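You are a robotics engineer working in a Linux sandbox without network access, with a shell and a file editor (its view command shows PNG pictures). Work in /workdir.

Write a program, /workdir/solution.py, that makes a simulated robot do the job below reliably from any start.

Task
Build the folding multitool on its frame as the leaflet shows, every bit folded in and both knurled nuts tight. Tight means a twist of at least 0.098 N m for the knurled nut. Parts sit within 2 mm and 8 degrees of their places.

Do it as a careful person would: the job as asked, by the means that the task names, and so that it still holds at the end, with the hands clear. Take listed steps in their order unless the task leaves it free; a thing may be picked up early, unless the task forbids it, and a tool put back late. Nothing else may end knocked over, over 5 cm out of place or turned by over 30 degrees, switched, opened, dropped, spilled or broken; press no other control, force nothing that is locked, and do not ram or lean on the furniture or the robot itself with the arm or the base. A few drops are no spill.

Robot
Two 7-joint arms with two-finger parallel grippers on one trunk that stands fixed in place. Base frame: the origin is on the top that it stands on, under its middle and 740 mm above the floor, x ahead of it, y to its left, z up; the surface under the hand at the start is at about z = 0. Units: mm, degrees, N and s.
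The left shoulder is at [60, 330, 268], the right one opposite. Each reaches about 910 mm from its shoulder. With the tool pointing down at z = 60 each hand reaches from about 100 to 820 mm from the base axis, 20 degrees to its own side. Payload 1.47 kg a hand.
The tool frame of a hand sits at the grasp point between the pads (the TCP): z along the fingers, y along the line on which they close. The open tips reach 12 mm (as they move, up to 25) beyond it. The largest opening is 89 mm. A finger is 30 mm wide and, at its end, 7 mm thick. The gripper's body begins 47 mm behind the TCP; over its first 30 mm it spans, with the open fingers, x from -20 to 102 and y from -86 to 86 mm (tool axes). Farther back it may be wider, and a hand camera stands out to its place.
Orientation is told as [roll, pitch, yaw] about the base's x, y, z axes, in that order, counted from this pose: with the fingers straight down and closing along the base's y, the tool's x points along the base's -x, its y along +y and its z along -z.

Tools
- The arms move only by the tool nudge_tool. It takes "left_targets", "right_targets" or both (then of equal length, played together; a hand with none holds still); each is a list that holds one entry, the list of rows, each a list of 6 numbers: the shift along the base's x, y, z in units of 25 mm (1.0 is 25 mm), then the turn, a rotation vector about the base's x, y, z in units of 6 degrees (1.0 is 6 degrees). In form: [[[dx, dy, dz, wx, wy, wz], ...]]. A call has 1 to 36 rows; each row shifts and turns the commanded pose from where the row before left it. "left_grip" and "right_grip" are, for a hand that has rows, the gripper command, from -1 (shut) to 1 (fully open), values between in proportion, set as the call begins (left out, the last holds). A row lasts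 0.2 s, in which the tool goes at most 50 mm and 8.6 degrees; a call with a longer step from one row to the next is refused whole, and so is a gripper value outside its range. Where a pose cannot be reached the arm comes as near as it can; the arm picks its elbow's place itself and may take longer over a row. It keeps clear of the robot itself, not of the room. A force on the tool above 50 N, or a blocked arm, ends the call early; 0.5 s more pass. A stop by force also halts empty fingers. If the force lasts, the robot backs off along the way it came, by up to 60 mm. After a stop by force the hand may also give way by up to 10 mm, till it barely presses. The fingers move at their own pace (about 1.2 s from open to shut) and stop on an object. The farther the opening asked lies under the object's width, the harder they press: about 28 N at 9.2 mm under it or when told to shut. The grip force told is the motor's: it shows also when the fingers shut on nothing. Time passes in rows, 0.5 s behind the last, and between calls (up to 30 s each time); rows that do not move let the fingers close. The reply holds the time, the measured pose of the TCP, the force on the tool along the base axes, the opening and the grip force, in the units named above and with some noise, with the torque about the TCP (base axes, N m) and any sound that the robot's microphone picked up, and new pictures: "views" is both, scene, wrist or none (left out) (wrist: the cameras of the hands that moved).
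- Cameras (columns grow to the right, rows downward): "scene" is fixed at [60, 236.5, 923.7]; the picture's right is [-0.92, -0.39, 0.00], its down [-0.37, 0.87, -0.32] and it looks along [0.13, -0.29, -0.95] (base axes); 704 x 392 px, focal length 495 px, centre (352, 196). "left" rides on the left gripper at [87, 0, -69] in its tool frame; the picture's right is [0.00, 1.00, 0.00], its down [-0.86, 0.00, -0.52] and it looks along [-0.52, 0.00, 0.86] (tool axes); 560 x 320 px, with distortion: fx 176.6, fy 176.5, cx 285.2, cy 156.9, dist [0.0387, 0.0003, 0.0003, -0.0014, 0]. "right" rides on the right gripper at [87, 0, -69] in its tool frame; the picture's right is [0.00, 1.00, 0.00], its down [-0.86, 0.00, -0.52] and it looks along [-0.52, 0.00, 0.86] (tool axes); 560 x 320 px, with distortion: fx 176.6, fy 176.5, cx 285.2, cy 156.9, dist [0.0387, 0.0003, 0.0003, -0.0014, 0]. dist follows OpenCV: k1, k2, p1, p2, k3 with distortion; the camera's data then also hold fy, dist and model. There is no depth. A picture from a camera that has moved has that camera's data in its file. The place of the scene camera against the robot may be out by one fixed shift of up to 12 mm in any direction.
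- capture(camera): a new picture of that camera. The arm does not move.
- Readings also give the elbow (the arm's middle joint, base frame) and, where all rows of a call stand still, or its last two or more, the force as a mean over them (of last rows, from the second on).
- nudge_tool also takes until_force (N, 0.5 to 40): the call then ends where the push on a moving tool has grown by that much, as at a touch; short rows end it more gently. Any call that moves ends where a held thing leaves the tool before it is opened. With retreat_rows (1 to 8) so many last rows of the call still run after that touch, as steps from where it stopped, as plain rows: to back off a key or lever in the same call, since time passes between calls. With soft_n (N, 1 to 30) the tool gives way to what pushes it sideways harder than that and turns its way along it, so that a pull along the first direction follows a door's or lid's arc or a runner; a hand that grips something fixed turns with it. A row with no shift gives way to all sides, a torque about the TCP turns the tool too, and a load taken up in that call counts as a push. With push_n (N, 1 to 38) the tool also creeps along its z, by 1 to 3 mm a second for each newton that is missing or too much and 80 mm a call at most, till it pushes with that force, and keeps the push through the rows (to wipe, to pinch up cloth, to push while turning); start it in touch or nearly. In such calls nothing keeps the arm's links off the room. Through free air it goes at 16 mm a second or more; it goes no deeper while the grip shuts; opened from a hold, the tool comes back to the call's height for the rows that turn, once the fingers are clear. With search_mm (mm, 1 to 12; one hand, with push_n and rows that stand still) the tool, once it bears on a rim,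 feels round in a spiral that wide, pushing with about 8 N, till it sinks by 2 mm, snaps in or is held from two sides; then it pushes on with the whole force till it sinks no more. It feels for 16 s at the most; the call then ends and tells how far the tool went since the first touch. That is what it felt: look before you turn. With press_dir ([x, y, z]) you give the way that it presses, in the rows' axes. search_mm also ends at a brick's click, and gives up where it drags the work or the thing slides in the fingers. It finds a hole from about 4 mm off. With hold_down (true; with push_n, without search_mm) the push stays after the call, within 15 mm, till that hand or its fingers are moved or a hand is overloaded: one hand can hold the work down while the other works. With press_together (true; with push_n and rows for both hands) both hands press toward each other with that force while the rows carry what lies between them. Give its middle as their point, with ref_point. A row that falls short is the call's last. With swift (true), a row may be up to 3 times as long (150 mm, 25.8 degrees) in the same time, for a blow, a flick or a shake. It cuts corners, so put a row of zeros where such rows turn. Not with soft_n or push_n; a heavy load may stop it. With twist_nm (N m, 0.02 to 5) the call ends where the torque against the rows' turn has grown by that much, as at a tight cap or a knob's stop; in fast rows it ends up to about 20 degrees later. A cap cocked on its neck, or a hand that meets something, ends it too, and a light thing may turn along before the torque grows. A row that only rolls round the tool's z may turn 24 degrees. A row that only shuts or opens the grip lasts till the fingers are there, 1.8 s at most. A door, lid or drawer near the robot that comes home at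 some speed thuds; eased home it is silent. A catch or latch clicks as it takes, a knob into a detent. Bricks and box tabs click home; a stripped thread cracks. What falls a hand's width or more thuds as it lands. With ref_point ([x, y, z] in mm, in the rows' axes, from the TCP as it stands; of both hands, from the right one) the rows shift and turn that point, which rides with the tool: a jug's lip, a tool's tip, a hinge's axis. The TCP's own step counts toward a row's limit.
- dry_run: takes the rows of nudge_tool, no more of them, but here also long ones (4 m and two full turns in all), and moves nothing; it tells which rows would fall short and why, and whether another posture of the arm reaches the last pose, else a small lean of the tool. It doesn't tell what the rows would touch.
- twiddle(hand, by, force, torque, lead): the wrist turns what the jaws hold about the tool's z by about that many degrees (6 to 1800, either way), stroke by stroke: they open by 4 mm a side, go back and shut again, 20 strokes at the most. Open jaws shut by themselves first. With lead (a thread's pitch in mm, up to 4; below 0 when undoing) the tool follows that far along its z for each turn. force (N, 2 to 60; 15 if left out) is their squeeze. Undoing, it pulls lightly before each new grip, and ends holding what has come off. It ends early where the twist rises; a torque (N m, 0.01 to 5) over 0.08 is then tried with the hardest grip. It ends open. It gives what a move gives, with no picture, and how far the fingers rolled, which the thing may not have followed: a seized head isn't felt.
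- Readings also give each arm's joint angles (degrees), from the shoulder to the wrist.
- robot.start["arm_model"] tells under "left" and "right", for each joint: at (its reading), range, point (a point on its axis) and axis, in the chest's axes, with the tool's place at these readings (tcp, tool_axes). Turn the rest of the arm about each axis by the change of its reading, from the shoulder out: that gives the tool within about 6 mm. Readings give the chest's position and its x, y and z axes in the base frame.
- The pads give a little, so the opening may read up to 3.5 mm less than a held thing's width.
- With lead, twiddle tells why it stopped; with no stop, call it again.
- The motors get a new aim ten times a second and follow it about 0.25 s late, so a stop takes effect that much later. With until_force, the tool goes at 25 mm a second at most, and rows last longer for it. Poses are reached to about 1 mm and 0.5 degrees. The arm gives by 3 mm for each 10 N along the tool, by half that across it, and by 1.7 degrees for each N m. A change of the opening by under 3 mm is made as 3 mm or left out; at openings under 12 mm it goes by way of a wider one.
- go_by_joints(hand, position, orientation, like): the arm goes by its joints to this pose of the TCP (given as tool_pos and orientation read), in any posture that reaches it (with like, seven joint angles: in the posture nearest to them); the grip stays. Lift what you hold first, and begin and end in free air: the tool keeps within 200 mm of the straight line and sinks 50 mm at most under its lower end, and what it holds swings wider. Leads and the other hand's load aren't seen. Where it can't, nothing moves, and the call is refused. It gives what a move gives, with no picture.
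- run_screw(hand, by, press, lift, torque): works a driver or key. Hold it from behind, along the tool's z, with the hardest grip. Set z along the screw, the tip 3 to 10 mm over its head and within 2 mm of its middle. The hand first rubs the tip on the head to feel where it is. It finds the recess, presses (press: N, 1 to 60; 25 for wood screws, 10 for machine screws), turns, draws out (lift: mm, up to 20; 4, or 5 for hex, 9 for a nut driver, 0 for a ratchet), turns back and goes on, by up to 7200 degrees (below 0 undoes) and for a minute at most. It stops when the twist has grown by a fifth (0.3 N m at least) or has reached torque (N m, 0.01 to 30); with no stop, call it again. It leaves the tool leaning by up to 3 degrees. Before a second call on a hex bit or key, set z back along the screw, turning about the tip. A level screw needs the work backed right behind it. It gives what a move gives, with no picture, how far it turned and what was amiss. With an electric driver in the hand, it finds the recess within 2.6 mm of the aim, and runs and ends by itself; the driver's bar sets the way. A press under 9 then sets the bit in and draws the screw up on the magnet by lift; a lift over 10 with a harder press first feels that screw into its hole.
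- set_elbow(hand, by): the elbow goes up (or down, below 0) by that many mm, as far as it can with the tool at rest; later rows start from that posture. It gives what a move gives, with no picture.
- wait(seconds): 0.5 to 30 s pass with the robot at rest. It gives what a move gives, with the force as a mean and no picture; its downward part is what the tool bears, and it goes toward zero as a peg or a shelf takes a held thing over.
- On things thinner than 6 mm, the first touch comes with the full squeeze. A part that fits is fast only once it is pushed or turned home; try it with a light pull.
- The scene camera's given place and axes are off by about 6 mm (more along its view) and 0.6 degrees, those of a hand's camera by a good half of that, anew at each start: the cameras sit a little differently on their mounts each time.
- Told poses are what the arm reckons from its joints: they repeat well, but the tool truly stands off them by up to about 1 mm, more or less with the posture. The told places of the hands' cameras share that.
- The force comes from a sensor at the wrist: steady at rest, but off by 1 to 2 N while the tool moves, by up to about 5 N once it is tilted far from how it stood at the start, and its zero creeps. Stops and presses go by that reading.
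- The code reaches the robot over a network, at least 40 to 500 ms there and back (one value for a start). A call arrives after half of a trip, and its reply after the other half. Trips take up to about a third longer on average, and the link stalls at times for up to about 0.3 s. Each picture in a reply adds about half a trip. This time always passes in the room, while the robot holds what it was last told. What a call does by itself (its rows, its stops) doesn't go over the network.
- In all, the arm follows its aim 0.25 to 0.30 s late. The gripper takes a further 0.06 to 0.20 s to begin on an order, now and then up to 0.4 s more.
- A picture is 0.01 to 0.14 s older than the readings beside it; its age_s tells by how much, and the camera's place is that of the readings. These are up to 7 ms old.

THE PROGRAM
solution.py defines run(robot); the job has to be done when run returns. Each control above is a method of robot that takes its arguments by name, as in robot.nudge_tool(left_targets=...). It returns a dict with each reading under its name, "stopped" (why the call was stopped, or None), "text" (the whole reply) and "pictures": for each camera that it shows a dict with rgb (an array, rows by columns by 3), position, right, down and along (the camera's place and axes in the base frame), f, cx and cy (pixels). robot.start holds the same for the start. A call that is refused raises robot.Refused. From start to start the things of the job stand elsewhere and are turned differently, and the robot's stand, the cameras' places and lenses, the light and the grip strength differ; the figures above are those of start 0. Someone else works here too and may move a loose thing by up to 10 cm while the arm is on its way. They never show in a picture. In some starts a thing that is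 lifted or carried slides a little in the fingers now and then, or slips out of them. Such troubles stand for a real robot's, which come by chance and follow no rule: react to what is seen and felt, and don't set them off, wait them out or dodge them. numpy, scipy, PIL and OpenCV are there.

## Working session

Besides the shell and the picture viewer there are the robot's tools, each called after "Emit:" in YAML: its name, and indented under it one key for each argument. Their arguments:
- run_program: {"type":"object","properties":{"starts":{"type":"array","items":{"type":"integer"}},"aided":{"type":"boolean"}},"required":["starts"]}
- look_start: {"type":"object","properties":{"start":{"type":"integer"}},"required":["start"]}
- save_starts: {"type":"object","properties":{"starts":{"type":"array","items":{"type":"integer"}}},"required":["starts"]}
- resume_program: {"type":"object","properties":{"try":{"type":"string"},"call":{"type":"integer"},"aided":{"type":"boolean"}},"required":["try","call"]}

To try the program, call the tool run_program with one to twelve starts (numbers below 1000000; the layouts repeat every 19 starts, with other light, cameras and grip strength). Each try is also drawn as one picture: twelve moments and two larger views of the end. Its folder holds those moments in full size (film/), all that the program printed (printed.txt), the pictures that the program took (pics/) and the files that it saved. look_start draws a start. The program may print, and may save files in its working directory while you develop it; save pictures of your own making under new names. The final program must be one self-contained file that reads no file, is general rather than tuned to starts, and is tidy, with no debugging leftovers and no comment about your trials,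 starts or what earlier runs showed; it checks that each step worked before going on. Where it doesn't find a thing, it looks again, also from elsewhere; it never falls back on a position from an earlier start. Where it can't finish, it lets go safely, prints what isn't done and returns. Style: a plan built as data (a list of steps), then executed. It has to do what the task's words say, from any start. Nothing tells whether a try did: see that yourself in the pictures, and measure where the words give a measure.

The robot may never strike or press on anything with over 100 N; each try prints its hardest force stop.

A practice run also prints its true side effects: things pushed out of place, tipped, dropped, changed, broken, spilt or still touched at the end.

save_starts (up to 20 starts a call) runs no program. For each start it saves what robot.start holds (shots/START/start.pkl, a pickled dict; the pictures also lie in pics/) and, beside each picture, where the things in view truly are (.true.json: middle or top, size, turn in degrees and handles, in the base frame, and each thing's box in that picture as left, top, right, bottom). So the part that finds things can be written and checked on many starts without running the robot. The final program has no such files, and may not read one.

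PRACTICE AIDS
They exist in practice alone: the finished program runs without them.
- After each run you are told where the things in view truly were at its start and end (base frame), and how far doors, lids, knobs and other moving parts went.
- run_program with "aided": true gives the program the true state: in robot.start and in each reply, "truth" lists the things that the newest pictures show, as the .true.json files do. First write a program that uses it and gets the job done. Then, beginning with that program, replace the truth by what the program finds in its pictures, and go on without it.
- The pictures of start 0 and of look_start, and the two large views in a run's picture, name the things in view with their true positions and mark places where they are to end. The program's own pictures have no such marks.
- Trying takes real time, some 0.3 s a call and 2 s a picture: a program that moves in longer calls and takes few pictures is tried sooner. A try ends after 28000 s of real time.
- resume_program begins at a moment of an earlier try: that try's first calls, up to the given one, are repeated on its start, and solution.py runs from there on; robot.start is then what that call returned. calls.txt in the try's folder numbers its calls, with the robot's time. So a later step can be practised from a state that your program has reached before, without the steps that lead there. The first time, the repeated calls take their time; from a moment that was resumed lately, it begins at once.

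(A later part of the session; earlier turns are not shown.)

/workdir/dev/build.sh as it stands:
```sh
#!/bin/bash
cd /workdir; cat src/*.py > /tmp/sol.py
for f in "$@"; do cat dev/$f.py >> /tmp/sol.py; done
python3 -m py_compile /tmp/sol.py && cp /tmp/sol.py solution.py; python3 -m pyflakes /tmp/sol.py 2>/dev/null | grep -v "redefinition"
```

```bash
cd /workdir; cat dev/debug.py; ls runs/049_start142 runs/049_start142/pics | head -120 | tr '\n' ' '; cat runs/049_start142/printed.txt
```

```text
# ======================= practice-only tracing
import pickle, time, traceback
LOG = open('log.txt', 'w')
np.set_printoptions(precision=2, suppress=True, linewidth=200)
STATE = {'n': 0, 'reply': {}, 'truth': [], 'calls': 0}
def log(*a): print(*a, file=LOG, flush=True)
def hook(owner, name):
    def deco(f):
        old = getattr(owner, name) if not isinstance(owner, dict) else owner[name]
        new = lambda *a, **k: f(old, *a, **k)
        new.__name__ = name
        owner.__setitem__(name, new) if isinstance(owner, dict) else setattr(owner, name, new)
    return deco
def fr(f): return '%s y%.1f t%.1f' % (f.origin, f.yaw, f.tilt)
def true_near(name, p):
    c = [t for t in STATE['truth'] if name.split()[0] in t['name']]
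    if not c: return ''
    t = min(c, key=lambda t: apart(t['centre'], p)); return 'TRUE %s y%s t%s' % (t['centre'], t['yaw'], t['tilt'])
def held_truth(h):
    c = [t for t in STATE['truth'] if h.load.kind.name.split()[0] in t['name']]
    if not c: return ''
    mid = h.load.frame.outer([26.5 * ('bit' in h.load.kind.name), 0, -h.load.shape.thick / 2])
    t = min(c, key=lambda t: apart(t['centre'], h.pose.outer(mid))); return 'TRUEDIFF %s t%s' % ((h.pose.inner(t['centre']) - mid).round(1), t['tilt'])
@hook(Job, 'feel_height')
def _(old, j, *a):
    z = old(j, *a); log('FELT', z); return z
@hook(Hand, 'read')
def _(old, h, reply, aim=None):
    st = old(h, reply, aim); n = h.name; STATE['reply'] = reply
    snd = [x for x in reply.get('text', '').split('\n') if 'sound' in x or 'hear' in x or 'rolled' in x]
    log('   ', n[0], 't%.0f' % reply['t'], h.pose.origin.round(1), '%.1f' % h.pose.spin, h.pose.lean[:2].round(1), 'F', reply[n + '_wrist_force'], 'M', reply[n + '_moment'], 'g', h.gap, reply[n + '_grip_force'], 'E', [round(x) for x in reply[n + '_elbow']], 'J', [round(x) for x in reply[n + '_joint angles']], (st or '')[:90], *snd)
    return st
@hook(Hand, 'hindrance')
def _(old, h, *poses):
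    text = old(h, *poses)
    if text: log('  NOREACH', h.name, len(poses), poses[-1].origin.round(), round(poses[-1].spin), poses[-1].lean.round(), text[:260].replace('\n', ' '))
    return text
@hook(Hand, 'look')
def _(old, h):
    cap = h.robot.capture; got = {}
    class R:
        def capture(self, **k): got.update(cap(**k)); return got
    robot, h.robot = h.robot, R()
    try: v = old(h)
    finally: h.robot = robot
    STATE['n'] += 1; v.n = STATE['n']; STATE['truth'] = got.get('truth', [])
    b = STATE['job'].bench
    pickle.dump(dict(picture=got['pictures'][h.name], told=(v.told.origin, v.told.axes), mount=h.mount, colour=h.board_colour, pose=(h.pose.origin, h.pose.spin, h.pose.lean), gap=h.gap, truth=STATE['truth'], hand=h.name,
                     holder=b.holder and (b.holder.origin, b.holder.yaw), load=h.load and (h.load.kind.name, h.load.frame.origin, h.load.frame.axes)), open('v%03d.pkl' % v.n, 'wb'))
    log('  view', v.n)
    return v
@hook(Job, '__init__')
def _(old, j, robot): STATE['job'] = j; old(j, robot)
@hook(Job, 'calibrate_camera')
def _(old, j, h): old(j, h); log('CAL', h.name, h.mount, fr(j.bench.holder))
@hook(Bench, 'take_stock')
def _(old, b, views, kinds):
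    old(b, views, kinds); log('STOCK', [(t.kind.name[:4], round(float(t.score), 2), *map(int, t.frame.origin[:2])) for t in b.loose if t.kind in kinds])
@hook(Bench, 'measure')
def _(old, b, thing, views):
    ok = old(b, thing, views); log('MEAS', thing.kind.name, thing.kind.shapes.index(thing.shape), ok, '%.2f' % thing.score, fr(thing.frame), [v.n for v in views], true_near(thing.kind.name, thing.frame.origin)); return ok
@hook(Job, 'choose_grasp')
def _(old, j, *a):
    g = old(j, *a); log('GRASP', g.hand.name, g.pose.origin, '%.0f lean %.0f' % (g.pose.spin, g.pose.lean @ heading(g.pose.spin + 90)), 'gap', g.gap, 'cost %.1f' % g.cost, g.proper); return g
@hook(Job, 'sight_post')
def _(old, j, h, side, yaw):
    p, v = old(j, h, side, yaw); log('POST', side, p, 'off', (p - j.bench.post(side))[:2], 'merit %.2f' % POST.merit(Frame.level(p, 0), [v])[0], v.n); return p, v
@hook(Job, 'lower_onto_post')
def _(old, j, h, *a):
    p = old(j, h, *a); log('ON', h.load.kind.name, 'miss', h.pose.origin - p[0].origin); return p
@hook(Job, 'let_go')
def _(old, j, h):
    h.load and log('LETGO', h.load.kind.name, 'foot %.1f' % h.pose.carrying(h.load.frame).outer(-h.load.shape.thick * UP)[2], 'F', STATE['reply'][h.name + '_wrist_force']); old(j, h)
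@hook(Job, 'check_seat')
def _(old, j, h, v):
    e = h.pose.carrying(h.load.frame); f0 = h.load.frame
    try: s = old(j, h, v)
    except Trouble: log('SEAT slid', v.n, held_truth(h)); raise
    log('SEAT', h.load.kind.name, f0.origin, 'diff', h.pose.inner(s.origin) - f0.origin, 'yaw %.1f' % e.seeing(s).yaw, 'merit %.2f' % h.load.shape.merit(s, [v])[0], v.n, held_truth(h)); return s
@hook(Hand, 'nudge')
def _(old, h, way, gap=None, **o):
    st = old(h, way, gap, **o)
    if 'push_n' in o: log('SEARCH', st, [x for x in STATE['reply']['text'].split('\n') if not x.startswith(('left_', 'right_', 'chest', 't:'))][:3])
    return st
@hook(Hand, 'ease')
def _(old, h, u):
    t = STATE['reply']['t']; old(h, u); log('EASE', (h.force - u)[:2], 'dt %.0f' % (STATE['reply']['t'] - t), 'left_mean force' in STATE['reply'])
@hook(Job, 'sight_bit')
def _(old, j, h, shape, folded):
    s = old(j, h, shape, folded); log('SKEW %.1f' % wrap(s.yaw - folded.yaw), 't%.0f' % s.tilt, STATE['n'], true_near([c for c in BITS if BITS[c] is shape][0], s.origin)); return s
def dump_state(job, index):
    b = job.bench
    S = dict(t=STATE['reply'].get('t'), index=index, active=job.active and job.active.name,
             hands=[(h.name, h.mount, h.board_colour, (h.camera.origin, h.camera.axes), (h.aim.origin, h.aim.spin, h.aim.lean), h.gap) for h in job.hands],
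             holder=b.holder and (b.holder.origin, b.holder.axes), top=b.stack_top, pegs=b.pegs, missing={k.name: n for k, n in b.missing.items()},
             nuts={s: (h.name, p) for s, (h, p) in job.nuts.items()}, middle=job.middle and (job.middle[0].name, job.middle[1].origin, job.middle[1].spin),
             loose=[(t.kind.name, t.frame.origin, t.frame.axes, t.score, t.kind.shapes.index(t.shape)) for t in b.loose])
    pickle.dump(S, open('state%02d.pkl' % index, 'wb'))
@hook(globals(), 'carry_out')
def _(old, job, step):
    STATE['index'] = STATE.get('index', -1) + 1; dump_state(job, STATE['index']); return old(job, step)
@hook(globals(), 'attempt')
def _(old, job, action, *a):
    log('==', action.__name__, *a)
    t = old(job, action, *a)
    if t is not None: log('TROUBLE', t)
    return t
@hook(globals(), 'run')
def _(old, robot):
    try: old(robot)
    except Exception: log(traceback.format_exc()); print(traceback.format_exc()[-700:])
@hook(Hand, 'unwind_shoulder')
def _(old, h):
    a = list(h.joints); old(h); log('UNWIND', h.name, np.round(a), np.round(h.joints))
def bits_truth(T): return ' '.join('%s%d' % (t['name'][0], round((t['yaw'] + 180) % 180 - 90)) for t in T if 'bit' in t['name'])
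@hook(globals(), 'protrusion')
def _(old, *a):
    p = old(*a); log('PROT %.2f' % p, a[2], STATE['n'], bits_truth(STATE['truth'])); return p
@hook(Hand, 'way_up')
def _(old, h):
    w = old(h)
    if apart(w[-1].origin, h.aloft(h.aim).origin) > 1 or w[-1].origin[2] < h.aloft(h.aim).origin[2] - 1.1: log('VEER', [p.origin.round() for p in w])
    return w
@hook(Job, 'sees_spacer')
def _(old, *a):
    r = old(*a); log('SEES', r, STATE['n']); return r
runs/049_start142: calls.txt film film.png pics printed.txt solution.py  runs/049_start142/pics: 000_left.json 000_left.png 000_right.json 000_right.png 000_scene.json 000_scene.png 014_right.json 014_right.png 019_right.json 019_right.png 023_right.json 023_right.png 028_right.json 028_right.png 034_right.json 034_right.png 039_right.json 039_right.png 045_right.json 045_right.png 049_right.json 049_right.png 054_right.json 054_right.png 061_right.json 061_right.png 066_right.json 066_right.png 070_right.json 070_right.png 077_left.json 077_left.png 082_left.json 082_left.png 087_left.json 087_left.png 092_left.json 092_left.png 097_left.json 097_left.png 101_left.json 101_left.png 106_left.json 106_left.png 111_left.json 111_left.png 115_left.json 115_left.png 122_left.json 122_left.png 126_left.json 126_left.png 133_left.json 133_left.png 137_left.json 137_left.png 159_left.json 159_left.png 164_left.json 164_left.png 171_right.json 171_right.png 176_right.json 176_right.png 180_right.json 180_right.png 189_left.json 189_left.png 193_left.json 193_left.png 211_left.json 211_left.png 220_left.json 220_left.png 239_left.json 239_left.png 246_left.json 246_left.png 254_left.json 254_left.png 261_left.json 261_left.png 269_left.json 269_left.png 276_left.json 276_left.png 284_left.json 284_left.png 291_left.json 291_left.png 299_left.json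 299_left.png 306_left.json 306_left.png 314_left.json 314_left.png 321_left.json 321_left.png put the blue bit on the left post: the blue bit slipped out of the fingers
fold the blue bit in: the bit is not to be seen on its post
fold the blue bit in: the bit is not to be seen on its post
fold the blue bit in: the bit is not to be seen on its post
fold the blue bit in: the bit is not to be seen on its post
fold the blue bit in: the bit is not to be seen on its post
fold the blue bit in: the bit is not to be seen on its post
fold the blue bit in: the bit is not to be seen on its post
fold the blue bit in: the bit is not to be seen on its post
fold the blue bit in: the bit is not to be seen on its post
fold the blue bit in: the bit is not to be seen on its post
fold the blue bit in: the bit is not to be seen on its post
fold the blue bit in: the bit is not to be seen on its post
Not done: fold the blue bit in; put a spacer on the right post; put the green bit on the right post; fold the green bit in; put a spacer on the left post; put the red bit on the left post; fold the red bit in; put the purple bit on the right post; fold the purple bit in; put the orange bit on the left post; fold the orange bit in; square the bits up; put the side plate on both posts; have every bit folded in under the plate; start a nut on the left post; tighten the left nut; start a nut on the right post; tighten the right nut; have every bit still folded in; take the hands away
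```

```bash
cd /workdir; sed -n 125,215p runs/049_start142/calls.txt | cut -c1-220
```

```text
125 168.4 s nudge_tool
126 168.7 s dry_run
127 170.0 s nudge_tool
128 171.4 s nudge_tool
129 172.4 s nudge_tool
130 172.7 s dry_run
131 174.3 s nudge_tool
132 175.5 s nudge_tool
133 177.7 s nudge_tool
134 178.0 s capture
135 178.4 s dry_run
136 180.5 s nudge_tool
137 181.7 s set_elbow
138 182.9 s nudge_tool
139 183.2 s capture
140 183.6 s dry_run
141 185.9 s nudge_tool
142 186.2 s dry_run
143 189.7 s nudge_tool
144 191.0 s nudge_tool
145 191.3 s capture
146 191.7 s dry_run
147 193.9 s nudge_tool
148 195.2 s nudge_tool
149 195.5 s capture
150 195.9 s dry_run
151 197.9 s nudge_tool
152 199.2 s nudge_tool
153 199.4 s capture
154 201.1 s dry_run
155 203.3 s nudge_tool
156 203.6 s dry_run
157 203.9 s dry_run
158 204.2 s dry_run
159 206.4 s nudge_tool
160 207.6 s nudge_tool
161 207.9 s capture
162 208.4 s dry_run
163 209.8 s nudge_tool
164 211.0 s nudge_tool
165 211.3 s capture
166 213.7 s dry_run
167 213.9 s dry_run
168 215.2 s nudge_tool
169 216.4 s nudge_tool
170 219.0 s nudge_tool
171 220.8 s nudge_tool
172 223.1 s nudge_tool
173 224.7 s nudge_tool
174 225.9 s nudge_tool
175 227.5 s nudge_tool
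176 227.8 s dry_run
177 229.2 s nudge_tool
178 229.5 s dry_run
179 231.7 s nudge_tool
180 232.9 s nudge_tool
181 233.2 s capture
182 233.8 s dry_run
183 235.8 s nudge_tool
184 237.4 s nudge_tool
185 238.4 s nudge_tool
186 238.7 s dry_run
187 240.3 s nudge_tool
188 241.5 s nudge_tool
189 241.8 s capture
190 242.4 s dry_run
191 243.8 s nudge_tool
192 245.0 s nudge_tool
193 246.6 s nudge_tool
194 248.8 s nudge_tool
195 250.8 s nudge_tool
196 252.8 s nudge_tool
197 254.9 s nudge_tool
198 261.3 s nudge_tool
199 265.0 s nudge_tool
200 266.4 s nudge_tool
201 266.7 s dry_run
202 268.1 s nudge_tool
203 268.4 s dry_run
204 269.6 s nudge_tool
205 270.8 s nudge_tool
206 271.1 s capture
207 273.6 s nudge_tool
208 275.2 s nudge_tool
209 276.2 s nudge_tool
210 276.5 s dry_run
211 277.7 s nudge_tool
212 278.9 s nudge_tool
213 279.2 s capture
214 281.6 s nudge_tool
215 283.1 s nudge_tool
```

```bash
cd /workdir; python3 -c "
from PIL import Image
d='runs/049_start142/pics/'
n=['133_left','137_left','189_left','193_left','211_left','220_left']
ims=[Image.open(d+x+'.png').convert('RGB') for x in n]
W=Image.new('RGB',(1680,1440))
for i,im in enumerate(ims): W.paste(im.resize((840,480),Image.LANCZOS),((i%2)*840,(i//2)*480))
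W.save('/tmp/m.png')"
```

```text
(no output)
```

View /tmp/m.png

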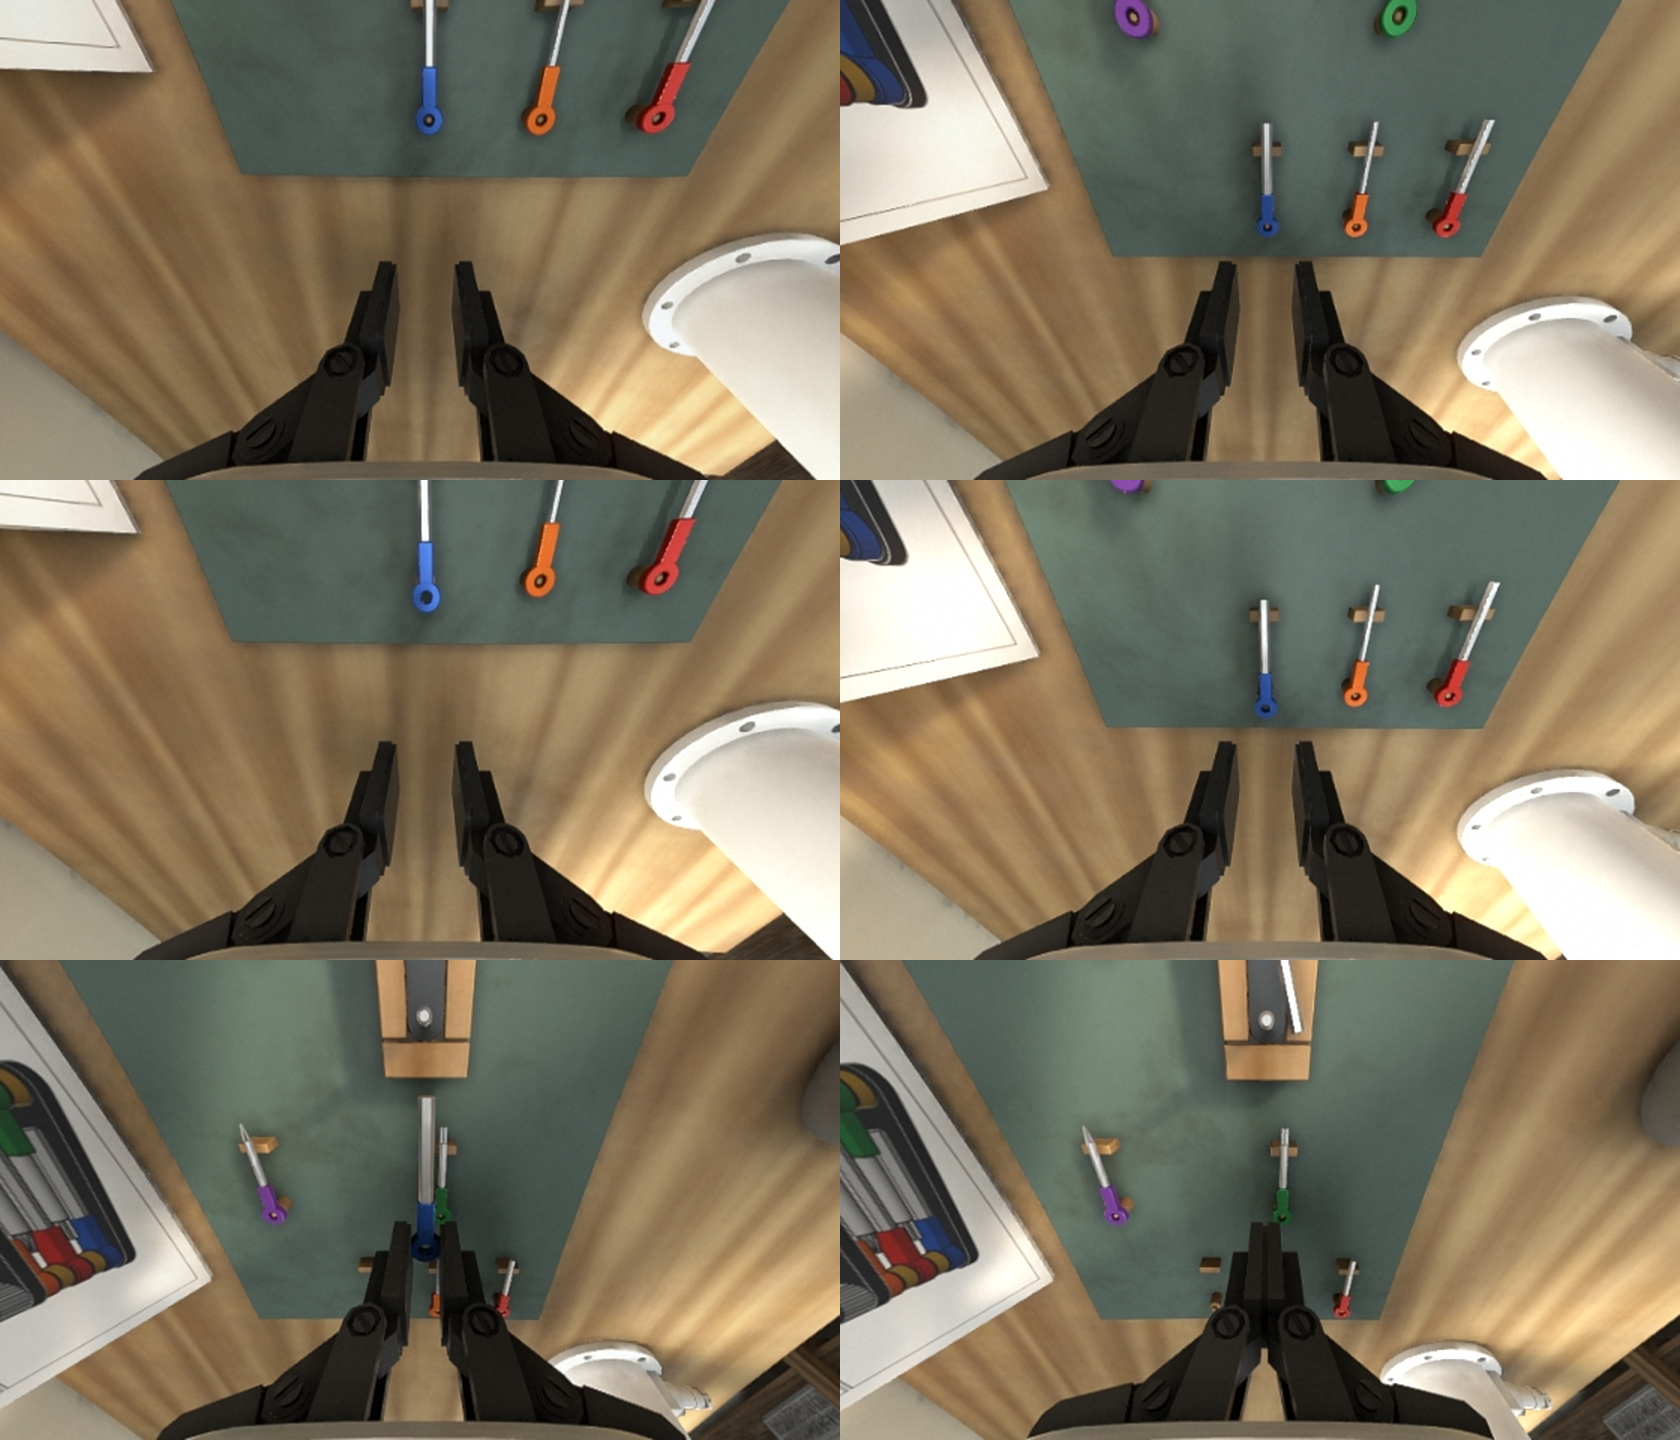

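```bash
cd /workdir; python3 -c "
from PIL import Image
d='runs/049_start142/pics/'
n=['239_left','246_left']
ims=[Image.open(d+x+'.png').convert('RGB') for x in n]
W=Image.new('RGB',(1680,480))
for i,im in enumerate(ims): W.paste(im.resize((840,480),Image.LANCZOS),((i%2)*840,(i//2)*480))
W.save('/tmp/m.png')"; sed -n 215,260p runs/049_start142/calls.txt | tr '\n' ';'
```

```text
215 283.1 s nudge_tool;216 284.1 s nudge_tool;217 284.4 s dry_run;218 285.6 s nudge_tool;219 286.8 s nudge_tool;220 287.1 s capture;221 289.6 s nudge_tool;222 291.2 s nudge_tool;223 292.2 s nudge_tool;224 292.5 s dry_run;225 293.7 s nudge_tool;226 294.9 s nudge_tool;227 295.2 s capture;228 297.7 s nudge_tool;229 299.1 s nudge_tool;230 300.1 s nudge_tool;231 300.4 s dry_run;232 301.6 s nudge_tool;233 302.8 s nudge_tool;234 303.1 s capture;235 305.6 s nudge_tool;236 307.0 s nudge_tool;237 308.0 s nudge_tool;238 308.3 s dry_run;239 309.5 s nudge_tool;240 310.7 s nudge_tool;241 311.0 s capture;242 313.7 s nudge_tool;243 315.4 s nudge_tool;244 316.4 s nudge_tool;245 316.7 s dry_run;246 317.9 s nudge_tool;247 319.1 s nudge_tool;248 319.4 s capture;249 321.9 s nudge_tool;250 323.5 s nudge_tool;251 324.5 s nudge_tool;252 324.8 s dry_run;253 326.0 s nudge_tool;254 327.2 s nudge_tool;255 327.5 s capture;256 330.0 s nudge_tool;257 331.4 s nudge_tool;258 332.4 s nudge_tool;259 332.7 s dry_run;260 333.9 s nudge_tool;
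```

View /tmp/m.png

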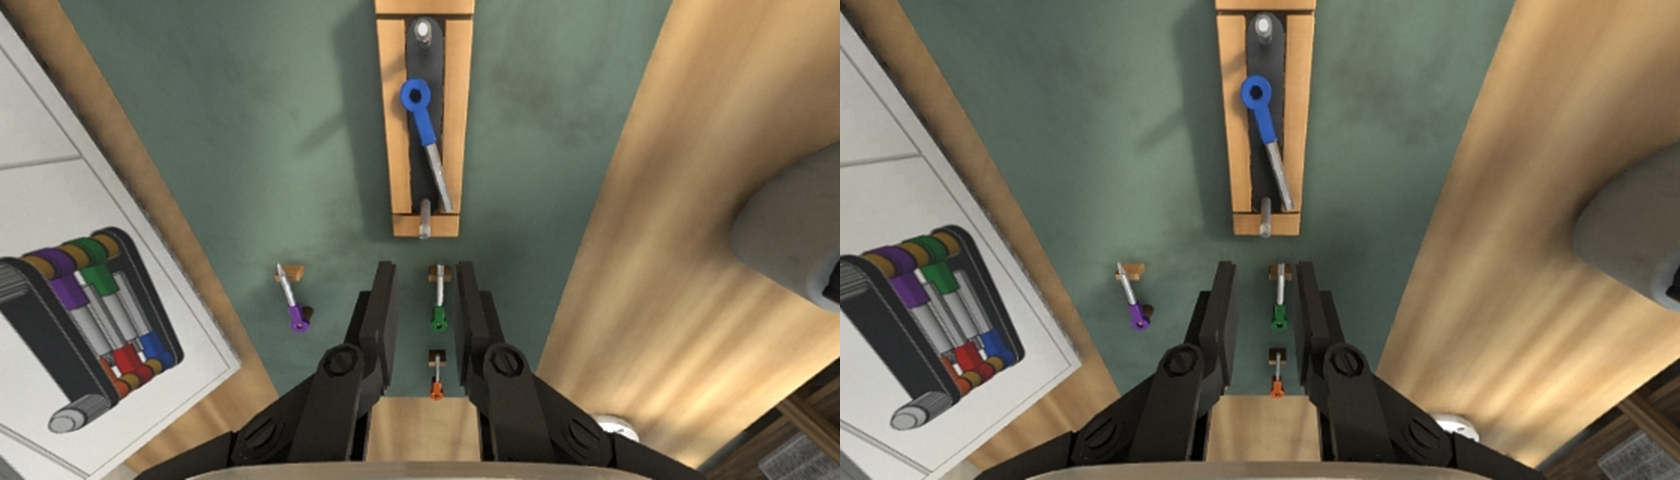

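```bash
cd /workdir; cat src/30_shape.py
```

```text
# ---------------------------------------------------------------- what the things look like

def arc(x, radius, height, start=0.0, end=360.0, z=0.0):
    """A round wall, as points on its top edge, outward normals and heights. A hole has a negative radius."""
    count = max(4, int(abs(radius) * np.radians(end - start) / 0.8))
    rays = np.array([heading(start + (end - start) * (i + 0.5) / count) for i in range(count)])
    return [x, 0, z] + abs(radius) * rays, np.sign(radius) * rays, np.full(count, float(height))


def wall(a, b, height, z=0.0, spacing=1.0):
    """A straight wall whose outside is on the right on the way from a to b."""
    a, b = lifted(a, z), lifted(b, z)
    count = max(2, int(apart(a, b) / spacing))
    points = a + np.outer((np.arange(count) + 0.5) / count, b - a)
    return points, np.tile(np.cross(b - a, UP) / apart(a, b), (count, 1)), np.full(count, float(height))


def flanks(start, end, half, height, z=0.0, spacing=1.0):
    return wall((start, -half), (end, -half), height, z, spacing), wall((end, half), (start, half), height, z, spacing)


class Shape:
    """A thing's look, in its own frame: the origin is on its top face and x runs along it.

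    The strokes (from x, to x, half width) cover the patch that has its tint; the walls make its outline.
    The period is the turn after which it looks the same, 0 if it is round. The waist, where it is gripped,
    lies that far under the top, and up is the way that has to point up when it is fitted.
    """

    def __init__(self, tint, strokes, walls, thick, period, waist=None, up=UP):
        self.tint, self.strokes, self.thick, self.period = tint, strokes, thick, period
        self.waist, self.up = waist or thick / 2, np.array(up, float)
        self.points, self.normals, self.heights = (np.concatenate(column) for column in zip(*walls))
        self.extent = max(max(-a, b) + half for a, b, half in strokes) + 8
        self.cell = max(1.5, self.extent / 25)
        self.cells = int(self.extent / self.cell)
        points = disc(self.extent, 1.5 * self.cell)
        inside, *sides = self.stencil(points)
        self.inside, self.around = points[inside], points[np.any(sides, 0)]

    def stencil(self, points):
        """Which points lie on the tinted patch, and which just beyond each of its ends and sides."""
        x, y = points[..., 0], points[..., 1]
        beyond = np.min([np.hypot(x - x.clip(a, b), y) - half for a, b, half in self.strokes], 0)
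        band = (beyond > 3) & (beyond < 8)
        past = x - x.clip(self.strokes[0][0], self.strokes[-1][1])
        return beyond < 0, *(band & side for side in (past > abs(y), -past > abs(y), y >= abs(past), -y >= abs(past)))

    def contour(self, frame, view):
        """Points and tangents of the outline in a view: of a wall that faces the camera, its foot."""
        facing = ((frame.inner(view.camera.origin) - self.points) * self.normals).sum(1) > 0
        points = self.points - np.outer(facing * self.heights, UP)
        return frame.outer(points), np.cross(UP, self.normals) @ frame.axes.T

    def merit(self, frame, views, shifts=np.zeros((1, 3))):
        """How well outline and tint suit the views, from 0 to 1, for each shift. Glare may hide the tint in a view."""
        outlines, tints = [], []
        for view in views:
            points, tangents = self.contour(frame, view)
            pixels, normals = view.edges(points + shifts[:, None], tangents)
            outlines.append(view.mean(view.agreement(pixels, normals), pixels))
            patches = (view.project(frame.outer(patch) + shifts[:, None]) for patch in (self.inside, self.around))
            inside, around = (view.mean(sample(view.tinted(self.tint), pixels), pixels) for pixels in patches)
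            tints.append(inside - around)
        return (2 * np.mean(outlines, 0) + np.max(tints, 0)) / 3

    def search(self, frames, shifts, views):
        """The best of all frames, each with each shift."""
        merits = np.array([self.merit(frame, views, shifts) for frame in frames])
        frame, shift = np.unravel_index(merits.argmax(), merits.shape)
        return Frame(frames[frame].origin + shifts[shift], frames[frame].axes)

    def fit(self, frame, views, free=(0, 1, 5)):
        """The frame, changed in the free ones of its three shifts and three turns, that suits the edges best."""
        free = list(free)
        local = [(view, frame.inner(points), tangents @ frame.axes)
                 for view in views for points, tangents in [self.contour(frame, view)]]

        def placed(values):
            by = np.zeros(6)
            by[free] = values
            return frame.moved(by)

        def contours(values):
            trial = placed(values)
            return [(view, trial.outer(points), tangents @ trial.axes.T) for view, points, tangents in local]

        return placed(adjust(contours, np.zeros(len(free)), np.array([3, 3, 3, 10, 10, 10.0])[free]))

    @cached_property
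    def templates(self):
        """The stencil on a grid, for every tenth degree of yaw: the yaws and weights (yaw, region, cell)."""
        near = self.cell * np.arange(-self.cells, self.cells + 1)
        yaws = np.arange(0, max(self.period, 1), 10)
        masks = np.float32([self.stencil(lattice(near, near).reshape(-1, 3) @ turn(UP * yaw)) for yaw in yaws])
        return yaws, masks / masks.sum(2, keepdims=True)

    def spot(self, view, centre, reach, allowed=None):
        """The places round the centre, at its height, where the tint has this shape: (score, frame), best first."""
        span = np.arange(-reach - self.extent, reach + self.extent, self.cell)
        grid = centre + lattice(span, span)
        pixels = view.project(grid)
        valid = view.shows(pixels)
        if allowed:
            valid[valid] = allowed(grid[valid])
        plan = sample(view.tinted(self.tint), pixels) * valid
        size = self.strokes[0][2] / self.cell
        blobs = cv2.GaussianBlur(plan, (0, 0), 0.7 * size) - cv2.GaussianBlur(plan, (0, 0), 1.8 * size)
        blobs *= apart(grid, centre) < reach
        at = np.nonzero(blobs > max(0.03, np.sort(blobs, None)[-4000:][0]))
        yaws, weights = self.templates
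        window = (2 * self.cells + 1,) * 2
        inside, around = (sliding_window_view(np.pad(image, self.cells), window)[at].reshape(-1, weights.shape[2])
                          for image in (plan, plan + np.float32(0.3) * ~valid))
        scores = inside @ weights[:, 0].T - np.max([around @ weights[:, side].T for side in range(1, 5)], 0)
        places, best, spots = grid[at], scores.max(1), []
        while len(spots) < 8 and best.max(initial=0) > 0.15:
            i = best.argmax()
            spots.append((float(best[i]), Frame.level(places[i], yaws[scores[i].argmax()])))
            best[apart(places, places[i]) < 11] = 0
        return spots


class Roller(Shape):
    """A round thing that lies on its side. The profile lists (x, radius) along its axis."""

    def __init__(self, tint, profile):
        self.profile = np.array(profile, float)
        (start, radius), end = profile[0], profile[-1][0]
        walls = [*flanks(start, end, radius, radius, -radius), *flanks(start, end, 0.1, 0)]
        super().__init__(tint, [((start + end) / 2,) * 2 + (0.8 * radius,)], walls, 2 * radius, 360, up=(1, 0, 0))

    def contour(self, frame, view):
        eye = frame.inner(view.camera.origin) + self.waist * UP
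        toward, axis = eye * [0, 1, 1] / np.linalg.norm(eye[1:]), np.array([1.0, 0.0, 0.0])
        across = np.cross(axis, toward)
        points, tangents = [], []
        for (x, radius), outward in ((self.profile[0], -1), (self.profile[-1], 1)):
            facing = outward * (eye[0] - x) > 0
            for angle in np.radians(np.arange(-84, 270 if facing else 90, 12)):
                points.append(x * axis + radius * (np.cos(angle) * toward + np.sin(angle) * across))
                tangents.append(np.cos(angle) * across - np.sin(angle) * toward)
        for a, b, side in ((a, b, side) for a, b in zip(self.profile, self.profile[1:]) for side in (-1, 1)):
            for x, radius in np.linspace(a, b, int(2 * (b[0] - a[0])))[1:-1]:
                points.append(x * axis + side * radius * across)
                tangents.append((b[0] - a[0]) * axis + side * (b[1] - a[1]) * across)
        return frame.outer(np.array(points) - self.waist * UP), np.array(tangents) @ frame.axes.T


def adjust(contours, start, spread, reaches=(2.0, 1.5, 1.0, 1.0)):
    """Fit parameters so that contours(parameters), a list of (view, points, tangents), lie on the pictures' edges."""
    values = np.array(start, float)
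    for reach in reaches:
        marks = []
        for view, points, tangents in contours(values):
            pixels, normals = view.edges(points, tangents)
            marks.append((normals, *view.snap(pixels, normals, reach)))

        def misses(trial):
            parts = [((view.project(points) - found) * normals).sum(1).clip(-9, 9) * trust
                     for (view, points, _), (normals, found, trust) in zip(contours(trial), marks)]
            return np.concatenate(parts + [0.3 * (trial - start) / spread])

        values = least_squares(misses, values, loss='soft_l1', f_scale=0.2 * reach, max_nfev=8).x
    return values


def bit_shape(tint):
    walls = [arc(0, 6.9, 5, 35, 325), arc(0, -2.7, 0), *flanks(8, 21, 3.3, 5), wall((22, -3), (22, 3), 0),
             *flanks(25, 59, 1.7, 0, -2.5, 2)]
    return Shape(tint, [(0, 0, 7), (0, 19, 3.3)], walls, 5.0, 360)


BOARD_TOP, PEG_TOP, HOLDER_TOP, POST_TOP = 9.0, 21.0, 29.0, 65.0
POST_OFFSET = 37.0
BEVEL = 1.4  # the holder's outline shows this far under its top
BOARD_SIDES = (-280.0, 280.0), (-160.0, 110.0)  # in the holder's frame: x to the left, y toward the robot

HOLDER = Shape(wooden, [(-42, 42, 20)],
               [*flanks(-58.4, 58.4, 19.85, 0, -BEVEL, 2), wall((59.9, -18.3), (59.9, 18.3), 0, -BEVEL),
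                wall((-59.9, 18.3), (-59.9, -18.3), 0, -BEVEL)], 20.0, 180)
POST = Shape(steely, [(0, 0, 2)], [arc(0, 1.6, 0), arc(0, 2.5, 0, z=-0.9)], 36.0, 0)
BITS = {'blue': bit_shape(coloured(221, 25, 0.35)), 'green': bit_shape(coloured(135, 28, 0.38)),
        'red': bit_shape(coloured(0, 12, 0.4)), 'purple': bit_shape(coloured(277, 25, 0.28)),
        'orange': bit_shape(coloured(21, 9, 0.58))}
SPACER = Shape(coloured(42, 11, 0.5), [(0, 0, 6)], [arc(0, 6, 5), arc(0, -2.7, 0)], 5.0, 0)
PLATE = Shape(blackish, [(-37, 37, 8)],
              [*flanks(-37, 37, 7.6, 3, spacing=2), arc(37, 7.6, 3, -90, 90), arc(-37, 7.6, 3, 90, 270),
               arc(37, -2.7, 0), arc(-37, -2.7, 0)], 4.0, 180)
NUT = Shape(steely, [(0, 0, 7)], [arc(0, 5.2, 0), arc(0, 7.9, 6.8, z=-3.7)], 10.5, 0, 7.1)
NUT_UPSIDE_DOWN = Shape(steely, [(0, 0, 7)], [arc(0, 7.9, 0), arc(0, -2.4, 0)], 10.5, 0, 3.4, -UP)
NUT_ON_ITS_SIDE = Roller(steely, [(-4.6, 7.9), (4.6, 7.9), (5.9, 5.2)])
SPACER_ON_ITS_SIDE = Roller(SPACER.tint, [(-2.5, 6), (2.5, 6)])


def nut_shape(frames, views):
    """How a nut lies, from the best frame for each shape. Only its cap is even, and on its side it is not round from above."""
    face, dips = frames[NUT_UPSIDE_DOWN], []
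    for view in views:
        ring, core = (sample(view.contrast, view.project(face.outer(points))) for points in (arc(0, 4.4, 0)[0], disc(2, 0.5)))
        dips.append(np.median(ring) - core.min())
    shape, least = (NUT, 0.62) if max(dips) < 0.17 else (NUT_UPSIDE_DOWN, 0.68)
    return shape if shape.merit(frames[shape], views[:1])[0] > least else NUT_ON_ITS_SIDE


def protrusion(view, holder, edge, z):
    """How far something at the height z stands out beyond one long edge of the plate, where only wood should show."""
    strip = holder.outer(lattice(np.arange(-28, 28.1, 0.5), edge * np.arange(5, 14.6, 0.25)) + (z - HOLDER_TOP) * UP)
    colours = np.log(sample(cv2.GaussianBlur(view.rgb, (0, 0), 0.5), view.project(strip)) + 6)
    chroma = colours - colours.mean(2, keepdims=True)
    wood = median_filter(chroma[:, -8:].mean(1), (81, 1), mode='mirror')[:, None]
    bare = ramp(np.linalg.norm(chroma - wood, axis=2) / np.linalg.norm(wood, axis=2), 0.75, 0.4)
    widths = median_filter(0.25 * bare.sum(1), 9, mode='mirror')
    return max(abs(widths[6:] - widths[:-6]).max(), (np.percentile(widths, 60) - widths.min()) / 2)


def calibrate(views, holder):
    """The correction of a hand camera's told place, and the holder's frame, from several views of the holder."""
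    marks = lattice((-60, -30, 0, 30, 60), (-20, 20)).reshape(-1, 3)
    shifts = np.concatenate([disc(24, 1.5) + UP * rise for rise in (-12, -6, 0, 6, 12)])
    seen = []
    for view in views:
        frame = HOLDER.fit(HOLDER.search([holder], shifts, [view]), [view], (0, 1, 2, 5))
        pixels = view.project(frame.outer(marks))
        seen.append((marks[view.shows(pixels)], pixels[view.shows(pixels)]))
    spread = np.array([3, 3, 3, 0.5, 0.5, 0.5, 20, 20, 20])

    def placed(values):
        for view in views:
            view.camera = view.told.moved(values[:6])
        return holder.moved([*values[6:8], 0, 0, 0, values[8]])

    def misses(values):
        frame = placed(values)
        parts = [(view.project(frame.outer(points)) - pixels).ravel() for view, (points, pixels) in zip(views, seen)]
        return np.concatenate(parts + [0.3 * values / spread])

    def contours(values):
        frame = placed(values)
        return [(view, *HOLDER.contour(frame, view)) for view in views]

    values = least_squares(misses, np.zeros(9), loss='soft_l1').x
    values = least_squares(misses, values, loss='cauchy').x
    values = adjust(contours, values, 10 * spread, (1.5, 1.0, 1.0))
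    return values[:6], placed(values)
```

```bash
cd /workdir; for s in 132 133 135 136 137 139 143 144 146 148 150; do echo "== $s  $(tail -1 runs/049_start$s/calls.txt)"; uniq -c runs/049_start$s/printed.txt | cut -c1-200; done; cat dev/exp16.py; cat dev/resume2.py
```

```text
== 132  815 1209.6 s nudge_tool
      1 The multitool is built, with every bit folded in and both nuts tight.
== 133  822 1257.4 s nudge_tool
      1 The multitool is built, with every bit folded in and both nuts tight.
== 135  2367 2994.4 s nudge_tool
      1 put the green bit on the right post: the green bit slipped out of the fingers
      1 put the green bit on the right post: the green bit does not sit right in the fingers
      2 put the green bit on the right post: the green bit slipped out of the fingers
      3 put the green bit on the right post: the green bit does not sit right in the fingers
      1 put the green bit on the right post: the green bit slipped out of the fingers
      1 put the purple bit on the right post: the purple bit slipped out of the fingers
      1 put the orange bit on the left post: the orange bit slipped out of the fingers
      1 put the side plate on both posts: the plate slipped out of the fingers
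      1 put the side plate on both posts: the fingers do not get down beside the plate
      2 put the side plate on both posts: the fingers missed the plate
      1 The multitool is built, with every bit folded in and both nuts tight.
== 136  927 1728.0 s nudge_tool
      1 put the red bit on the left post: the red bit slipped out of the fingers
      1 put the red bit on the left post: the right fingers were stopped: stopped in row 1 (right hand): the held thing left the tool; the commanded pose is now the measured one
      1 The multitool is built, with every bit folded in and both nuts tight.
== 137  1265 2282.4 s nudge_tool
      1 put the blue bit on the left post: the blue bit slipped out of the fingers
      1 The multitool is built, with every bit folded in and both nuts tight.
== 139  5128 4363.0 s nudge_tool
      1 start a nut on the right post: the fingers missed the nut
      1 start a nut on the right post: the nut is not where it was seen
     10 start a nut on the right post: the nut lies out of reach
     12 tighten the right nut: the nut lies out of reach
      1 Not done: start a nut on the right post; tighten the right nut
== 143  956 1596.4 s nudge_tool
      1 put the green bit on the right post: the green bit slipped out of the fingers
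      1 The multitool is built, with every bit folded in and both nuts tight.
== 144  1095 1657.4 s nudge_tool
      1 start a nut on the right post: the nut lies out of reach
      1 The multitool is built, with every bit folded in and both nuts tight.
== 146  973 1598.6 s nudge_tool
      1 put a spacer on the right post: the spacer does not go onto the post
      1 put the purple bit on the right post: the purple bit slipped out of the fingers
      1 The multitool is built, with every bit folded in and both nuts tight.
== 148  883 1591.4 s nudge_tool
      1 put the red bit on the left post: the left fingers were stopped: stopped in row 1 (left hand): the held thing left the tool; the commanded pose is now the measured one
      1 The multitool is built, with every bit folded in and both nuts tight.
== 150  930 1411.8 s nudge_tool
      1 The multitool is built, with every bit folded in and both nuts tight.

@hook(Job, 'thread')
def _(old, j, name, side, level):
    kind = KINDS['spacer']
    if not STATE.get('once'):
        STATE['once'] = 1
        hand = j.idle_hand()
        for s, top in ((1, 49), (-1, 44)):
            j.travel(hand, hand.looking_at(j.bench.post(s), j.bench.holder.yaw + 90 - 90 * hand.side))
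            print('sees', s, j.sees_spacer(hand, s, top))
        outside = j.aim_at_post(hand, 1).shifted(10 * j.bench.holder.axes[:, 0])
        print('felt (49)', j.feel_height(hand, outside, 8.5, 45))
        j.bench.missing[kind] += 1
        raise Dropped(kind)
    hand = j.pick(kind); print('PICKED', hand.gap); j.lay_down(hand); raise SystemExit
import sys,pickle,base64,subprocess
# usage: resume2.py RUN:INDEX[:TIME] ... [-- exp]
args=sys.argv[1:]; extra=args[args.index('--')+1:] if '--' in args else []; args=args[:args.index('--')] if '--' in args else args
A=[]
for a in args:
    run,index,*t=a.split(':'); S=pickle.load(open(f'/workdir/runs/{run}/state{int(index):02d}.pkl','rb')); t=float(t[0]) if t else S['t']
    calls=[l.split() for l in open(f'/workdir/runs/{run}/calls.txt') if l[0].isdigit()]
    n=min(calls,key=lambda c:abs(float(c[1])-t)+0.01*(c[3] in('dry_run','capture'))); S['t']=float(n[1]); A.append(S); print(run,'call',n[:5])
s=open('/workdir/dev/resume.py').read(); body=s[s.index('def restore'):s.index('""")')].replace('{{','{').replace('}}','}')
body=body.replace("    STATE['index'] = SAVED['index'] - 1\n","    STATE['index'] = SAVED['index'] - 1\n    reply = robot.wait(seconds=0.5)\n    for h in job.hands: h.read(reply)\n    if SAVED.get('act'): job.active = next(h for h in job.hands if h.name == SAVED['act'])\n")
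body=body.replace("    job = restore(robot)\n","    global SAVED\n    SAVED = min(ALL, key=lambda S: abs(S['t'] - robot.start['t']))\n    job = restore(robot)\n    job.active = min(job.hands, key=lambda h: apart(h.pose.origin, (350, 400 * h.side, 0)) < 10)\n")
open('/workdir/dev/resumed.py','w').write(f"\nimport base64\nALL = pickle.loads(base64.b64decode({base64.b64encode(pickle.dumps(A))!r}))\n"+body)
subprocess.run(['/workdir/dev/build.sh','debug','resumed',*extra])
```

```bash
cd /workdir; cat src/10_base.py | sed -n 1,97p; sed -n 1,137p src/20_view.py
```

```text
"""Builds the folding multitool: five bits and five spacers on the frame's two posts, the side plate, and two nuts.

The hand cameras are calibrated on the frame's holder and find the parts by tint and outline. Fitting goes by touch.
The plan, a list of steps, and its execution are at the end of the file.
"""
from collections import namedtuple
from functools import cached_property
from itertools import product

import cv2
import numpy as np
from numpy.lib.stride_tricks import sliding_window_view
from scipy.ndimage import median_filter
from scipy.optimize import least_squares
from scipy.spatial.transform import Rotation

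# Lengths are in mm, angles in degrees, places in the robot's base frame.
UP = np.array([0.0, 0.0, 1.0])


# ---------------------------------------------------------------- geometry

def turn(vector):
    return Rotation.from_rotvec(np.array(vector, float), degrees=True).as_matrix()


def rotvec(matrix):
    return Rotation.from_matrix(matrix).as_rotvec(degrees=True)


def wrap(angle, period=360.0):
    return (angle + period / 2) % period - period / 2


def heading(yaw):
    return np.array([np.cos(np.radians(yaw)), np.sin(np.radians(yaw)), 0.0])


def bearing(vector):
    return float(np.degrees(np.arctan2(vector[1], vector[0])))


def apart(a, b):
    """Distance between places, seen from above."""
    return np.linalg.norm((np.asarray(a) - np.asarray(b))[..., :2], axis=-1)


def lifted(place, z):
    return np.array([place[0], place[1], z], float)


def lattice(xs, ys):
    return np.stack(np.meshgrid(xs, ys, [0.0], indexing='ij'), -1)[:, :, 0]


def disc(radius, step):
    span = step * np.arange(-(radius // step), radius // step + 1)
    points = lattice(span, span).reshape(-1, 3)
    return points[apart(points, 0) <= radius + step / 2]


class Frame:
    """A place and an attitude."""

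    def __init__(self, origin, axes):
        self.origin, self.axes = np.array(origin, float), axes

    @classmethod
    def level(cls, origin, yaw):
        return cls(origin, turn(UP * yaw))

    @property
    def yaw(self):
        return bearing(self.axes[:, 0])

    @property
    def tilt(self):
        return float(np.degrees(np.arccos(np.clip(self.axes[2, 2], -1, 1))))

    def outer(self, points):
        return self.origin + np.asarray(points, float) @ self.axes.T

    def inner(self, points):
        return (np.asarray(points, float) - self.origin) @ self.axes

    def moved(self, by):
        """Shifted by by[:3] and turned by by[3:], both in the frame's own axes."""
        return Frame(self.outer(by[:3]), self.axes @ turn(by[3:]))

    def turned(self, angle):
        return self.moved([0, 0, 0, 0, 0, angle])

    def carrying(self, other):
        return Frame(self.outer(other.origin), self.axes @ other.axes)

    def seeing(self, other):
        return Frame(self.inner(other.origin), self.axes.T @ other.axes)


# ---------------------------------------------------------------- pictures

BOARD_COLOUR = np.array([96, 110, 100], np.float32)


def sample(image, pixels, method=cv2.INTER_LINEAR):
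    pixels = np.asarray(pixels, np.float32)
    grid = pixels if pixels.ndim == 3 else pixels[None]
    values = cv2.remap(image, grid[..., 0], grid[..., 1], method)
    return values if pixels.ndim == 3 else values[0]


def camera_frame(picture):
    axes = np.array([picture[key] for key in ('right', 'down', 'along')], float).T
    return Frame(picture['position'], Rotation.from_matrix(axes).as_matrix())


class View:
    """One picture with the camera that took it. The mount corrects the camera's told place."""

    def __init__(self, picture, told, mount, board_colour=None, finger_corners=None):
        self.rgb = np.asarray(picture['rgb'], np.float32)
        self.told, self.camera = told, told.moved(mount)
        self.focal = np.array([picture['f'], picture.get('fy', picture['f'])])
        self.centre = np.array([picture['cx'], picture['cy']])
        self.lens = np.zeros(5) if picture.get('dist') is None else picture['dist']
        self.fingers = None if finger_corners is None else self.project(finger_corners)
        self.board_colour = self.greenest_colour() if board_colour is None else board_colour
        smooth = cv2.GaussianBlur(self.rgb, (0, 0), 0.6)
        self.du = cv2.Scharr(smooth, -1, 1, 0) / 32
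        self.dv = cv2.Scharr(smooth, -1, 0, 1) / 32
        uu, vv, uv = ((a * b).sum(2) for a, b in ((self.du, self.du), (self.dv, self.dv), (self.du, self.dv)))
        grain = np.sqrt(np.percentile(uu + vv, 40)) + 0.7
        self.sway = np.dstack([uu - vv, 2 * uv]) / (uu + vv + (2.5 * grain) ** 2)[..., None]
        self.tints = {}

    def greenest_colour(self):
        """The colour of the green board, as this camera renders it."""
        pixels = self.project(lattice(np.arange(80, 460, 4), np.arange(-350, 350, 4)).reshape(-1, 3))
        colours = sample(cv2.blur(self.rgb, (5, 5)), pixels[self.shows(pixels)]) + 1
        warmth = np.log(colours[:, 0] / colours[:, 1])
        return np.median(colours[warmth <= np.percentile(warmth, 10) + 0.1], 0)

    @cached_property
    def hsv(self):
        balanced = cv2.GaussianBlur(self.rgb, (0, 0), 0.7) * (BOARD_COLOUR / self.board_colour)
        return cv2.split(cv2.cvtColor(balanced.astype(np.float32), cv2.COLOR_RGB2HSV))

    @cached_property
    def contrast(self):
        """How much brighter each pixel is than its surroundings, in blue, where board and table are alike."""
        blue = self.rgb[..., 2]
        return np.log((cv2.GaussianBlur(blue, (0, 0), 0.7) + 5) / (cv2.medianBlur(blue.astype(np.uint8), 61) + 5.0))

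    def tinted(self, tint):
        if tint not in self.tints:
            self.tints[tint] = tint(self).astype(np.float32)
        return self.tints[tint]

    def project(self, points):
        local = self.camera.inner(points)
        depth = np.maximum(local[..., 2], 1.0)
        x, y = local[..., 0] / depth, local[..., 1] / depth
        k1, k2, p1, p2, k3 = self.lens
        r = np.minimum(x * x + y * y, 9.0)
        gain = 1 + r * (k1 + r * (k2 + r * k3))
        bent = np.stack([x * gain + 2 * p1 * x * y + p2 * (r + 2 * x * x),
                         y * gain + 2 * p2 * x * y + p1 * (r + 2 * y * y)], -1)
        return np.where((local[..., 2:] > 1) & (r[..., None] < 4), self.centre + self.focal * bent, -999.0)

    def shows(self, pixels):
        """Which pixels lie in the picture and are not covered by the fingers."""
        shown = ((pixels > 3) & (pixels < np.array(self.rgb.shape[1::-1]) - 4)).all(-1)
        if self.fingers is not None:
            u, v = pixels[..., 0], pixels[..., 1]
            between = (u > self.fingers[:, 0].min() + 2) & (u < self.fingers[:, 0].max() - 2) & (v < 280)
            shown &= between | (v < self.fingers[:, 1].min() - 3)
        return shown

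    def edges(self, points, tangents):
        """Pixels and normals of edge points."""
        pixels = self.project(points)
        along = self.project(points + 0.1 * tangents) - pixels
        along /= np.maximum(np.linalg.norm(along, axis=-1, keepdims=True), 1e-9)
        return pixels, along[..., ::-1] * [1, -1]

    def agreement(self, pixels, normals):
        """Per edge point: 1 where the picture has an edge that runs the same way, about 0 in clutter."""
        sway = sample(self.sway, pixels)
        return sway[..., 0] * (normals[..., 0] ** 2 - normals[..., 1] ** 2) + sway[..., 1] * 2 * normals.prod(-1)

    def mean(self, values, pixels):
        """The mean over the pixels that are shown; less, if most of them are not."""
        shown = self.shows(pixels)
        return (values * shown).sum(-1) / np.maximum(shown.sum(-1), 0.5 * shown.shape[-1])

    def snap(self, pixels, normals, reach):
        """The picture's edges next to edge points, and the trust in each."""
        steps = np.arange(-reach - 0.5, reach + 0.6, 0.25)
        line = pixels[:, None] + steps[:, None] * normals[:, None]
        du, dv = (sample(image, line, cv2.INTER_CUBIC) for image in (self.du, self.dv))
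        slope = np.linalg.norm(du * normals[:, None, :1] + dv * normals[:, None, 1:], axis=2)
        before, middle, after = slope[:, :-4], slope[:, 2:-2], slope[:, 4:]
        crest = (middle >= slope[:, 1:-3]) & (middle >= slope[:, 3:-1])
        merit = crest * middle * np.exp(-(steps[2:-2] / reach) ** 2)
        best = np.arange(len(pixels)), merit.argmax(1)
        bend = np.minimum(before[best] - 2 * middle[best] + after[best], -1e-6)
        offset = steps[2:-2][best[1]] + np.clip(0.25 * (before[best] - after[best]) / bend, -0.3, 0.3)
        found = pixels + offset[:, None] * normals
        trust = (merit[best] > 0) * self.shows(pixels) * np.clip(self.agreement(found, normals), 0, 1)
        return found, trust


def ramp(values, low, high):
    return np.clip((values - low) / (high - low), 0, 1)


def coloured(hue, spread, saturation):
    def tint(view):
        return np.exp(-(wrap(view.hsv[0] - hue) / spread) ** 4) * ramp(view.hsv[1], saturation - 0.08, saturation + 0.08)
    return tint


def wooden(view):
    """The holder's wood, with the slot in which the frame lies filled in."""
    return cv2.morphologyEx(coloured(35, 28, 0.22)(view).astype(np.float32), cv2.MORPH_CLOSE, np.ones((19, 19)))


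def steely(view):
    return ramp(view.contrast, 0.08, 0.4) * ramp(view.hsv[1], 0.32, 0.2)


def blackish(view):
    greenish = ramp(abs(wrap(view.hsv[0] - 140)), 70, 40) * ramp(view.hsv[1], 0.05, 0.12)
    return ramp(view.contrast, 0.0, -0.35) * ramp(view.hsv[1], 0.35, 0.22) * (1 - 0.7 * greenish)
```

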